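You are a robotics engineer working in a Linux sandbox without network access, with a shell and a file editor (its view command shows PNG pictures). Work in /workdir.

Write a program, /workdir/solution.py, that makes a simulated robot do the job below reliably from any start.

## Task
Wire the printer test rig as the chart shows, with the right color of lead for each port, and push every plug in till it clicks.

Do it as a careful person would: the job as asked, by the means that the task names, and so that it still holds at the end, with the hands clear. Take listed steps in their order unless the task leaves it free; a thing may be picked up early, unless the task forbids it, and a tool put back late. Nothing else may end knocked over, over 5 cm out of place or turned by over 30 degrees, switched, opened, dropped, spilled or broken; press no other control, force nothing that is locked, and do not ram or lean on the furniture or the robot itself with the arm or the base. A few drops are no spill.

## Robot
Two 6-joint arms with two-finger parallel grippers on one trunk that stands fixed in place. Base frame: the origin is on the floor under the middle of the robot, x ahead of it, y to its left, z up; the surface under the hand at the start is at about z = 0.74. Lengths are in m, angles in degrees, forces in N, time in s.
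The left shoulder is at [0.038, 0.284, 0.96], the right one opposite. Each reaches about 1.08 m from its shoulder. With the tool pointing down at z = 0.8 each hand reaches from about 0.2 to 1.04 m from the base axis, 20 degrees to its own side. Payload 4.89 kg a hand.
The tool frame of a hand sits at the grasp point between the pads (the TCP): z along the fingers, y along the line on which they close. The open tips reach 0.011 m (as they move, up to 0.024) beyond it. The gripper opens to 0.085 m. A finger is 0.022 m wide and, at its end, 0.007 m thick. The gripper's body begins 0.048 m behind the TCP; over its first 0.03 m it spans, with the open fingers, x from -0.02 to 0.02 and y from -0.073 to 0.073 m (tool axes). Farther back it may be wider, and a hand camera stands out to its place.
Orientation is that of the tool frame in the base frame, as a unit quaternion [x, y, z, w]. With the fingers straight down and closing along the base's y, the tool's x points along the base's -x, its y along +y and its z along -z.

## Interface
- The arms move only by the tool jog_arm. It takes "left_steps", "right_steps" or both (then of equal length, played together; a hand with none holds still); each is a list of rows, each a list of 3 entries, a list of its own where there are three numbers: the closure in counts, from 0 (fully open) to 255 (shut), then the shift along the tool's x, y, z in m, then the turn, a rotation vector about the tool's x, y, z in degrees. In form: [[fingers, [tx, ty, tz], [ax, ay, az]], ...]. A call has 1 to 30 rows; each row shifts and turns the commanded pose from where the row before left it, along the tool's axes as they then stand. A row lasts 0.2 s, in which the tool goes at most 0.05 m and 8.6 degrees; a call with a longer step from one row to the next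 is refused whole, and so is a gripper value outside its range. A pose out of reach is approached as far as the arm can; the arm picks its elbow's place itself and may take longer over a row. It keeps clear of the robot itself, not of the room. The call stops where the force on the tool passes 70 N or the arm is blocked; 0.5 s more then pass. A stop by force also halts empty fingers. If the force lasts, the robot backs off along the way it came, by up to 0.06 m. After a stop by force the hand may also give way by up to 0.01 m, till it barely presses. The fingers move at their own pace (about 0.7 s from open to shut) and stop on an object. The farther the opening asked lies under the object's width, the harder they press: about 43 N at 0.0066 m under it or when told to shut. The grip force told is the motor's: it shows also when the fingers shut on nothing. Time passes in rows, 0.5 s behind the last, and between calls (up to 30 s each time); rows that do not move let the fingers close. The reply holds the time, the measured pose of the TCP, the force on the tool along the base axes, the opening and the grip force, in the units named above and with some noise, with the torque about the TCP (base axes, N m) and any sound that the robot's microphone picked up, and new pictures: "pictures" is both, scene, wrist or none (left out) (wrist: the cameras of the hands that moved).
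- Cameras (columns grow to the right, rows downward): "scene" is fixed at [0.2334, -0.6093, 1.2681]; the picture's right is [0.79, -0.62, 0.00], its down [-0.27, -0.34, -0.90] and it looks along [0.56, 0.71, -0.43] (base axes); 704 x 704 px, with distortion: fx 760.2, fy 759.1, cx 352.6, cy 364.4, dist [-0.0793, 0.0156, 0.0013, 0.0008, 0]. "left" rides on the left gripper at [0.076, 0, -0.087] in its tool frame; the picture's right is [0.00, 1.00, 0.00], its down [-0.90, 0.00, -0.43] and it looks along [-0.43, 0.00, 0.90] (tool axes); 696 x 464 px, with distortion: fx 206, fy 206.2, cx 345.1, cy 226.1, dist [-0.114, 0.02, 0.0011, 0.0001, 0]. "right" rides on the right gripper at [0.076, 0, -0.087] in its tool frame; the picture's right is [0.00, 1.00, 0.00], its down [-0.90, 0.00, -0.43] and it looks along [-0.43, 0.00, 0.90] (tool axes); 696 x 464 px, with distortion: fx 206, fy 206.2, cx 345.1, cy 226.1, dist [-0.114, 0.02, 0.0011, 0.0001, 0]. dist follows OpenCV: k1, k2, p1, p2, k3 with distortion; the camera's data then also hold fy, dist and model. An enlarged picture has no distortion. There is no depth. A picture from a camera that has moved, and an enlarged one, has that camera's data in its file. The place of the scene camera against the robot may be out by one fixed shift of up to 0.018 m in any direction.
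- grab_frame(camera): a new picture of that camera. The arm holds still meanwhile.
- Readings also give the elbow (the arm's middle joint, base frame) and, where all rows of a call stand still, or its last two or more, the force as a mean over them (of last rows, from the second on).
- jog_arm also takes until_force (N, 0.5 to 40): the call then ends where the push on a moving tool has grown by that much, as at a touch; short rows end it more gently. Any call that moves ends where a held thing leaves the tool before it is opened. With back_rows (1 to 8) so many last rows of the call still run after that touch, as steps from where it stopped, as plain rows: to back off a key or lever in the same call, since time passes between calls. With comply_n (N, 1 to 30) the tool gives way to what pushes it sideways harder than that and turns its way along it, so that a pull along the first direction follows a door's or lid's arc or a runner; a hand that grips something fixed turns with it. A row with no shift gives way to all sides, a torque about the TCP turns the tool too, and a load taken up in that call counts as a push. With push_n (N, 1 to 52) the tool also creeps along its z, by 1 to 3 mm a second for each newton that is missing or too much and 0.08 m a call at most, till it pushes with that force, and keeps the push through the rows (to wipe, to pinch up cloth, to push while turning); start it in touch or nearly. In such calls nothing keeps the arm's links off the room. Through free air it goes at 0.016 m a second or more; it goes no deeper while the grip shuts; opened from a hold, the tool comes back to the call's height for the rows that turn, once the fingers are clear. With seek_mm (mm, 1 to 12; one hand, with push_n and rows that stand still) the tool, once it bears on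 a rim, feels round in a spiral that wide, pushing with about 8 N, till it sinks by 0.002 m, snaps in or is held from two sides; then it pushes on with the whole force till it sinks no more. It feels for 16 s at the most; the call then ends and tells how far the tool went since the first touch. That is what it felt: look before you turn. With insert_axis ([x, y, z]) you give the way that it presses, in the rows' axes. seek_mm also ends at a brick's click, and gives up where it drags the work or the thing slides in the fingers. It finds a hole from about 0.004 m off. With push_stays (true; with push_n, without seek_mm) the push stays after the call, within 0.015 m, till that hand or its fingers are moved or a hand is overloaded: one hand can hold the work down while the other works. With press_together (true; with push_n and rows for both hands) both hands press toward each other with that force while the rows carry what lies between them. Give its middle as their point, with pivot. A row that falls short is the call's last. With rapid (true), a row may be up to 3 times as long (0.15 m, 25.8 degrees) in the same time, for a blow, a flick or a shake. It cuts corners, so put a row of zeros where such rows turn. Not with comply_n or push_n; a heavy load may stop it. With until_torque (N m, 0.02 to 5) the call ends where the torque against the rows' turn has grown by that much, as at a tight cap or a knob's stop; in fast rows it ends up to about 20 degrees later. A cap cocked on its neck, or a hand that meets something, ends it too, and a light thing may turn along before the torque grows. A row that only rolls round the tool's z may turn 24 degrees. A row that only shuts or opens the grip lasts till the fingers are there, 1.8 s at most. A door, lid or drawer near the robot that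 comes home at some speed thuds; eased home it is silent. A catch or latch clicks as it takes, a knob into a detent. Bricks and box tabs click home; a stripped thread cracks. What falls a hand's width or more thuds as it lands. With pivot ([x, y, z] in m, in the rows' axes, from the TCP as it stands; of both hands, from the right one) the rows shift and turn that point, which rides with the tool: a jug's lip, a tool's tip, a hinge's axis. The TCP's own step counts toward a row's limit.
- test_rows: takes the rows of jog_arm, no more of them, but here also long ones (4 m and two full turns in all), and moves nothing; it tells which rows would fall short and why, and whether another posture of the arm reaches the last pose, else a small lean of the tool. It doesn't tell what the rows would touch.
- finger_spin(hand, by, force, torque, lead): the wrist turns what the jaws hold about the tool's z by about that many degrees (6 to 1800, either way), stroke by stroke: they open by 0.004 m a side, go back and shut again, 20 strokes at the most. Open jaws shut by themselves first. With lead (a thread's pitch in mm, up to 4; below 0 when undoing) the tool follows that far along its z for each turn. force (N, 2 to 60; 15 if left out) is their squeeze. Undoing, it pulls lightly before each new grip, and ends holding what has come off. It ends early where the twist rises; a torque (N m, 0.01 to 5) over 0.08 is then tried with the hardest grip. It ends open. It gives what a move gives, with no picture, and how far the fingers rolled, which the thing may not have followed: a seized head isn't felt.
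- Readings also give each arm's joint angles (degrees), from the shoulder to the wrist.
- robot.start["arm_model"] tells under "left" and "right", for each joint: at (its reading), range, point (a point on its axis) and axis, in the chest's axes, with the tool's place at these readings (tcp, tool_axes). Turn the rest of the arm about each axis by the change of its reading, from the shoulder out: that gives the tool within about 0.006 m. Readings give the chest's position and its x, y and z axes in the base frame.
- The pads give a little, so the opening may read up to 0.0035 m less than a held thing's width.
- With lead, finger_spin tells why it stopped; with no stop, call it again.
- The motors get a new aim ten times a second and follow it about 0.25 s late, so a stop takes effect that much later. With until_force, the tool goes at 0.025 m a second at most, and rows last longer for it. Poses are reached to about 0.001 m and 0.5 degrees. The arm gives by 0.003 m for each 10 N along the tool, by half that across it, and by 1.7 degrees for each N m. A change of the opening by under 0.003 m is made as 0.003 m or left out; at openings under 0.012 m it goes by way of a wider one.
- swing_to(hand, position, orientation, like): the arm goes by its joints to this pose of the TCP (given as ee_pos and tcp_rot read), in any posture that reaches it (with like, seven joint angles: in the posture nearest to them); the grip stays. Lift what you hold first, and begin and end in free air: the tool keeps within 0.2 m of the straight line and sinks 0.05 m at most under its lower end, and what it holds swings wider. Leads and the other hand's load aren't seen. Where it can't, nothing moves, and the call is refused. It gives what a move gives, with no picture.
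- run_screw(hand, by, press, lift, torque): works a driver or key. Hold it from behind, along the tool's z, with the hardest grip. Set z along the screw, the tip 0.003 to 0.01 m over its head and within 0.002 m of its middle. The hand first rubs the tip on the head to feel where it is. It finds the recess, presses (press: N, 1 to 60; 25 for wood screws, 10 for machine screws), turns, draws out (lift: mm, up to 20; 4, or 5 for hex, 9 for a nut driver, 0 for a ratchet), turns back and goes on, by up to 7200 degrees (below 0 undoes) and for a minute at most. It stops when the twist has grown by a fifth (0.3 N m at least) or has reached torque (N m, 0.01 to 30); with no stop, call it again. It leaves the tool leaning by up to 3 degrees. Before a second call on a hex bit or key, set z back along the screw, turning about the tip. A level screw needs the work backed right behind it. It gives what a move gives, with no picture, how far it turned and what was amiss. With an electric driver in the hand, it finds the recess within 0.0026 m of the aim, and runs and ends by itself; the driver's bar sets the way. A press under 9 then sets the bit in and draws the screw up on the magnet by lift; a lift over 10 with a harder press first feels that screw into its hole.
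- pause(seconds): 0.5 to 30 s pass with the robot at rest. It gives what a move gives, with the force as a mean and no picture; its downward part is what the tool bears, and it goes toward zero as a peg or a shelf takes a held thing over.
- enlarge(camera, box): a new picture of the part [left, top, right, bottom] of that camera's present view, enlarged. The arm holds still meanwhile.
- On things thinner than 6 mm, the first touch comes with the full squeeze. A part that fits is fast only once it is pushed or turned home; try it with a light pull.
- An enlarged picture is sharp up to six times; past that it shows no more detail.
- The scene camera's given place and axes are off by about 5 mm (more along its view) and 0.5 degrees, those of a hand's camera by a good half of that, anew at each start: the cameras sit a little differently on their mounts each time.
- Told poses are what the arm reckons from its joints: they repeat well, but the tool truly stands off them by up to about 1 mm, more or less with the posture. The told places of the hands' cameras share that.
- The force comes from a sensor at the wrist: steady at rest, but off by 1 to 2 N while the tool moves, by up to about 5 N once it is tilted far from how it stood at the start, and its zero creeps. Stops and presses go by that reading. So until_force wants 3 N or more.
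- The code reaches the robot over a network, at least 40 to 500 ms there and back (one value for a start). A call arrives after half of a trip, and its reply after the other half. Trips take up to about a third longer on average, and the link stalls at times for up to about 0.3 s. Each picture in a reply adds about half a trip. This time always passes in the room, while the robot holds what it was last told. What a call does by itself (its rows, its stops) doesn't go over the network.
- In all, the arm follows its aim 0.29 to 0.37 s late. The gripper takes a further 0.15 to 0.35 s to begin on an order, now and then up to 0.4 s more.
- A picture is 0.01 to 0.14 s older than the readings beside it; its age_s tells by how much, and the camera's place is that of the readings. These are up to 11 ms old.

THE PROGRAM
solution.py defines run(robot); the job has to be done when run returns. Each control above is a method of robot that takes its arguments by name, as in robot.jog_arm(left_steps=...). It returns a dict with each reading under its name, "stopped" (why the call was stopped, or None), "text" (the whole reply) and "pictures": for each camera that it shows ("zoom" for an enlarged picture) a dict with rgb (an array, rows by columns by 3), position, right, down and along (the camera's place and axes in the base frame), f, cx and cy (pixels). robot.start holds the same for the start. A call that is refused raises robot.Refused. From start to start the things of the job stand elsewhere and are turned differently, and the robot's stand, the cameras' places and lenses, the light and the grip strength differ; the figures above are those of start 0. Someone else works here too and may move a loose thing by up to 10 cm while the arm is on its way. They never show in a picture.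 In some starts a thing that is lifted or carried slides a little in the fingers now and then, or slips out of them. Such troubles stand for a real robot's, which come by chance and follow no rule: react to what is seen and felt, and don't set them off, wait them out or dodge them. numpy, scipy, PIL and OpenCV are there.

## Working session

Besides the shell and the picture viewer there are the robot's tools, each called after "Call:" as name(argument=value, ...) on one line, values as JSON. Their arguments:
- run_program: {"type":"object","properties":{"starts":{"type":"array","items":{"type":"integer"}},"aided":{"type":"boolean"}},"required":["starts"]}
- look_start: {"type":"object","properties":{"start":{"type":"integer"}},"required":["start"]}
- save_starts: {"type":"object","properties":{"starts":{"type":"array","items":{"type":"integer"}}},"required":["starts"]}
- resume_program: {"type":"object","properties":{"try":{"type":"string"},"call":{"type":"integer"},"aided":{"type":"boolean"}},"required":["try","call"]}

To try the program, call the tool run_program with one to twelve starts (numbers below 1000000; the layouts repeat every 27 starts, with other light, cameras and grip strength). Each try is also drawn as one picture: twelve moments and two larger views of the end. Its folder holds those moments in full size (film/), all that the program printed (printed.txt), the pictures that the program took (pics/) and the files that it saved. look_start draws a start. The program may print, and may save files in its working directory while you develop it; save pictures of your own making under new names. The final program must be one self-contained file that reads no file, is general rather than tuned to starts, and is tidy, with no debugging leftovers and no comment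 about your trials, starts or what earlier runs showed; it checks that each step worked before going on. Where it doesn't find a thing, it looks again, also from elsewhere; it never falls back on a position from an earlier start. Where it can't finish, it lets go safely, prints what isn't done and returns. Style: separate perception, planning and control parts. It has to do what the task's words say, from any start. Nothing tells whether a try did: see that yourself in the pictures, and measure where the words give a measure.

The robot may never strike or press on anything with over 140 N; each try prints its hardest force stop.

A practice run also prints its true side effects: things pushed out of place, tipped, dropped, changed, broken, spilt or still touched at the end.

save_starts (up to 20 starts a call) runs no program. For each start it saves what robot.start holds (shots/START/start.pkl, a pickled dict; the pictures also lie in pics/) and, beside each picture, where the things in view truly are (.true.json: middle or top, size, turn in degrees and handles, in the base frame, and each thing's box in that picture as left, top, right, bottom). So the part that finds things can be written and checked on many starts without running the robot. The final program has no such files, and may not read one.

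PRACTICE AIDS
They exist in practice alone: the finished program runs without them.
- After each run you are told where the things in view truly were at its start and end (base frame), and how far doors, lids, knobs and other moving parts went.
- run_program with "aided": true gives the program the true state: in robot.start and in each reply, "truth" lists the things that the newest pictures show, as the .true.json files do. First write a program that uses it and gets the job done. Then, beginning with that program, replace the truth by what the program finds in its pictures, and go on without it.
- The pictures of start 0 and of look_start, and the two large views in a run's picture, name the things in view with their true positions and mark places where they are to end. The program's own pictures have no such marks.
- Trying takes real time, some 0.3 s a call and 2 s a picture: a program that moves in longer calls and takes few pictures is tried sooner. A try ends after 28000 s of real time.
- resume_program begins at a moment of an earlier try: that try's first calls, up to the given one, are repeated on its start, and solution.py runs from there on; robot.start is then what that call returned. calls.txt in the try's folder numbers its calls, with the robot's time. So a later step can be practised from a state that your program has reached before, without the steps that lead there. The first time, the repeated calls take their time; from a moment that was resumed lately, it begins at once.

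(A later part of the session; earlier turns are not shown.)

View /workdir/v/end_a.png

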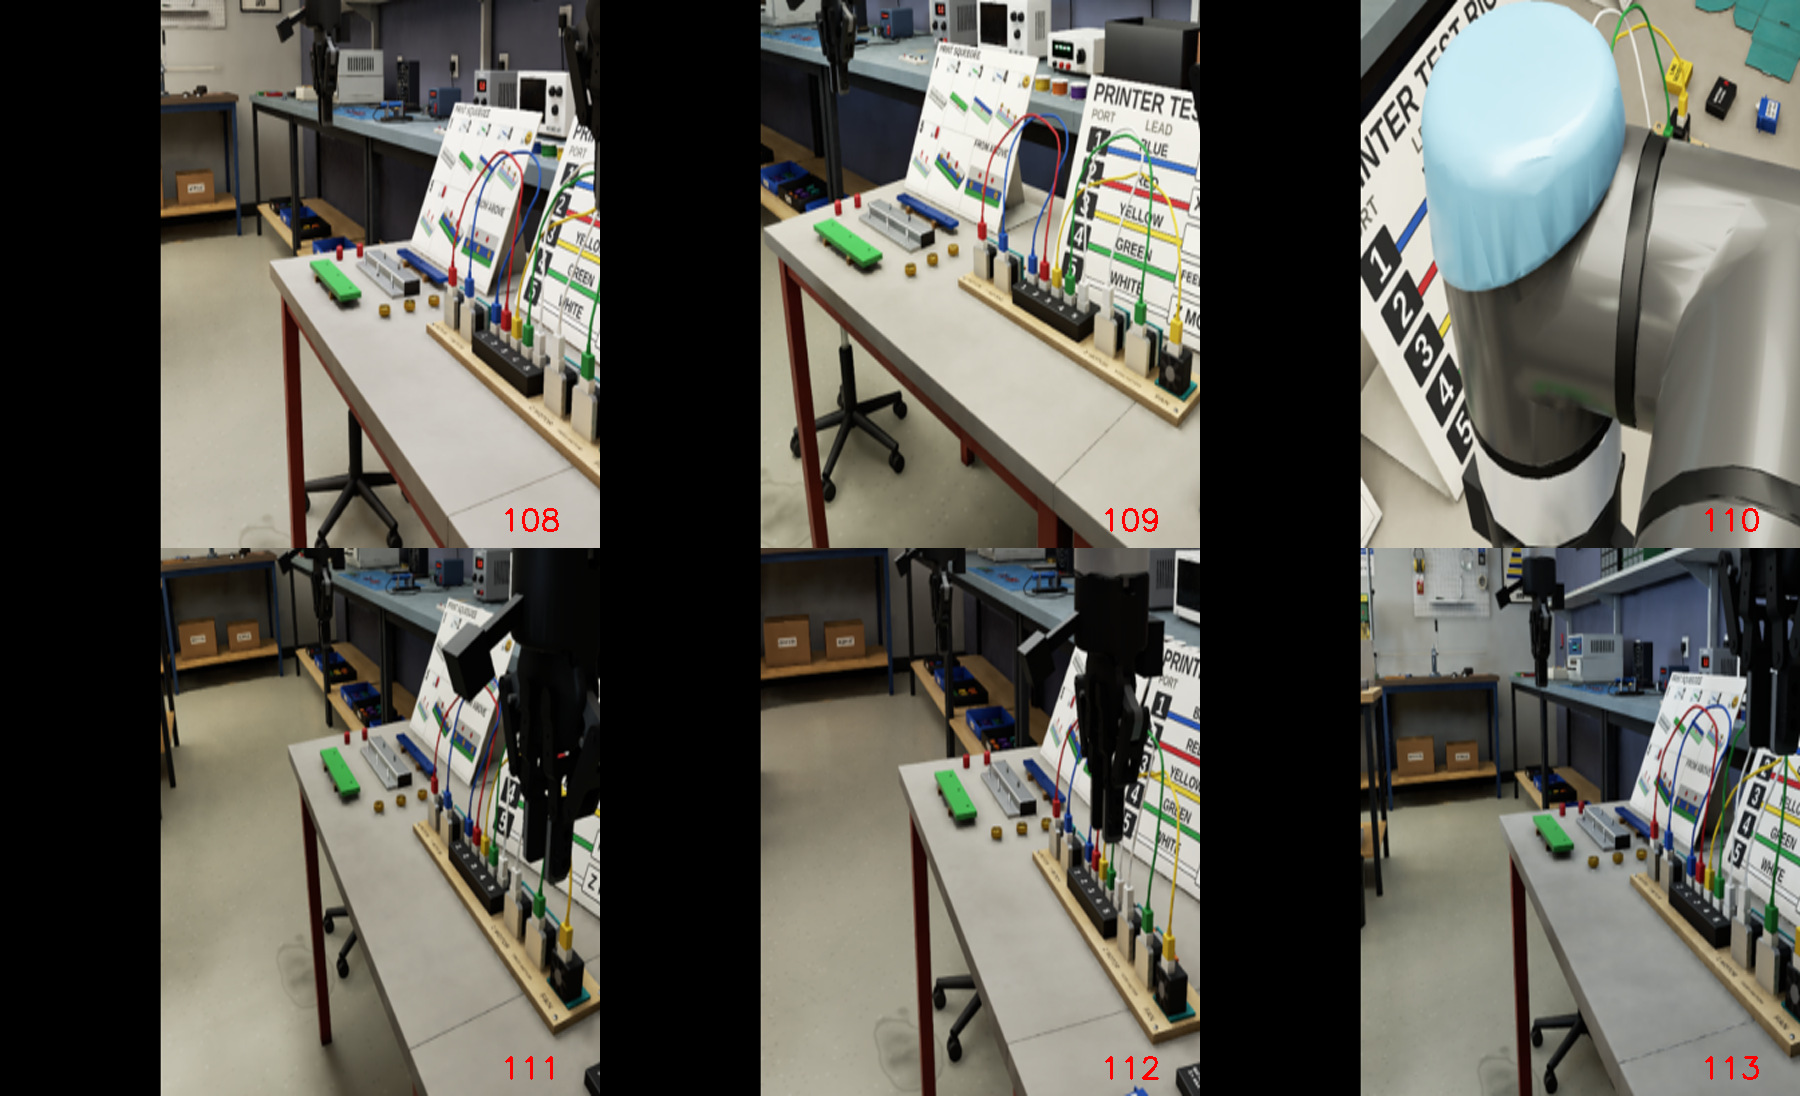

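View /workdir/v/end_b.png

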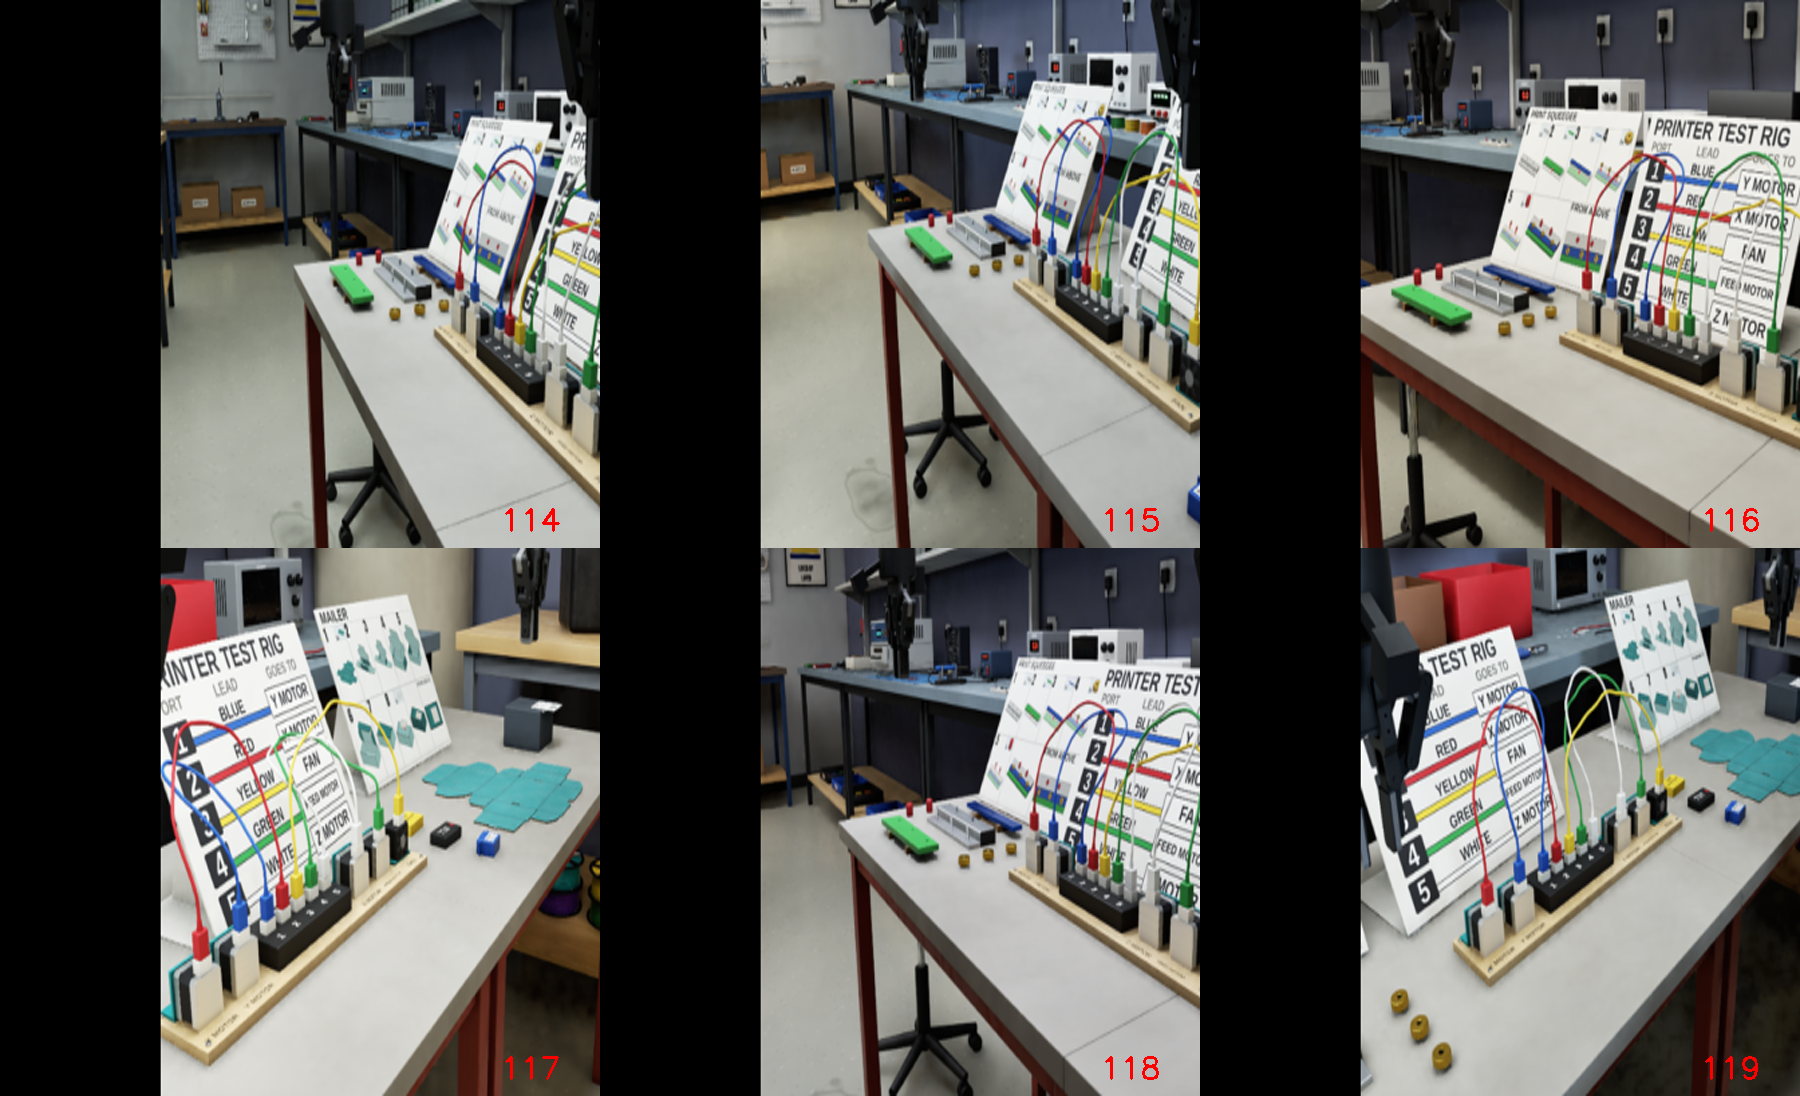

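```bash
cd /workdir && python - <<'E'
import glob,cv2,numpy as np
for name,starts in (('a',range(108,114)),('b',range(114,120))):
    rows=[]
    for s in starts:
        fs=sorted(glob.glob(f'runs/026_start{s}/pics/*_zoom.png'))
        t=[cv2.resize(cv2.imread(f),(450,300),interpolation=cv2.INTER_AREA) for f in (fs[11],fs[-4],fs[-2],fs[-1])]
        cv2.putText(t[0],str(s),(5,290),0,1.0,(0,0,255),2); rows.append(np.hstack(t))
    cv2.imwrite(f'v/chk_{name}.png',np.vstack(rows))
E
```

```text
(no output)
```

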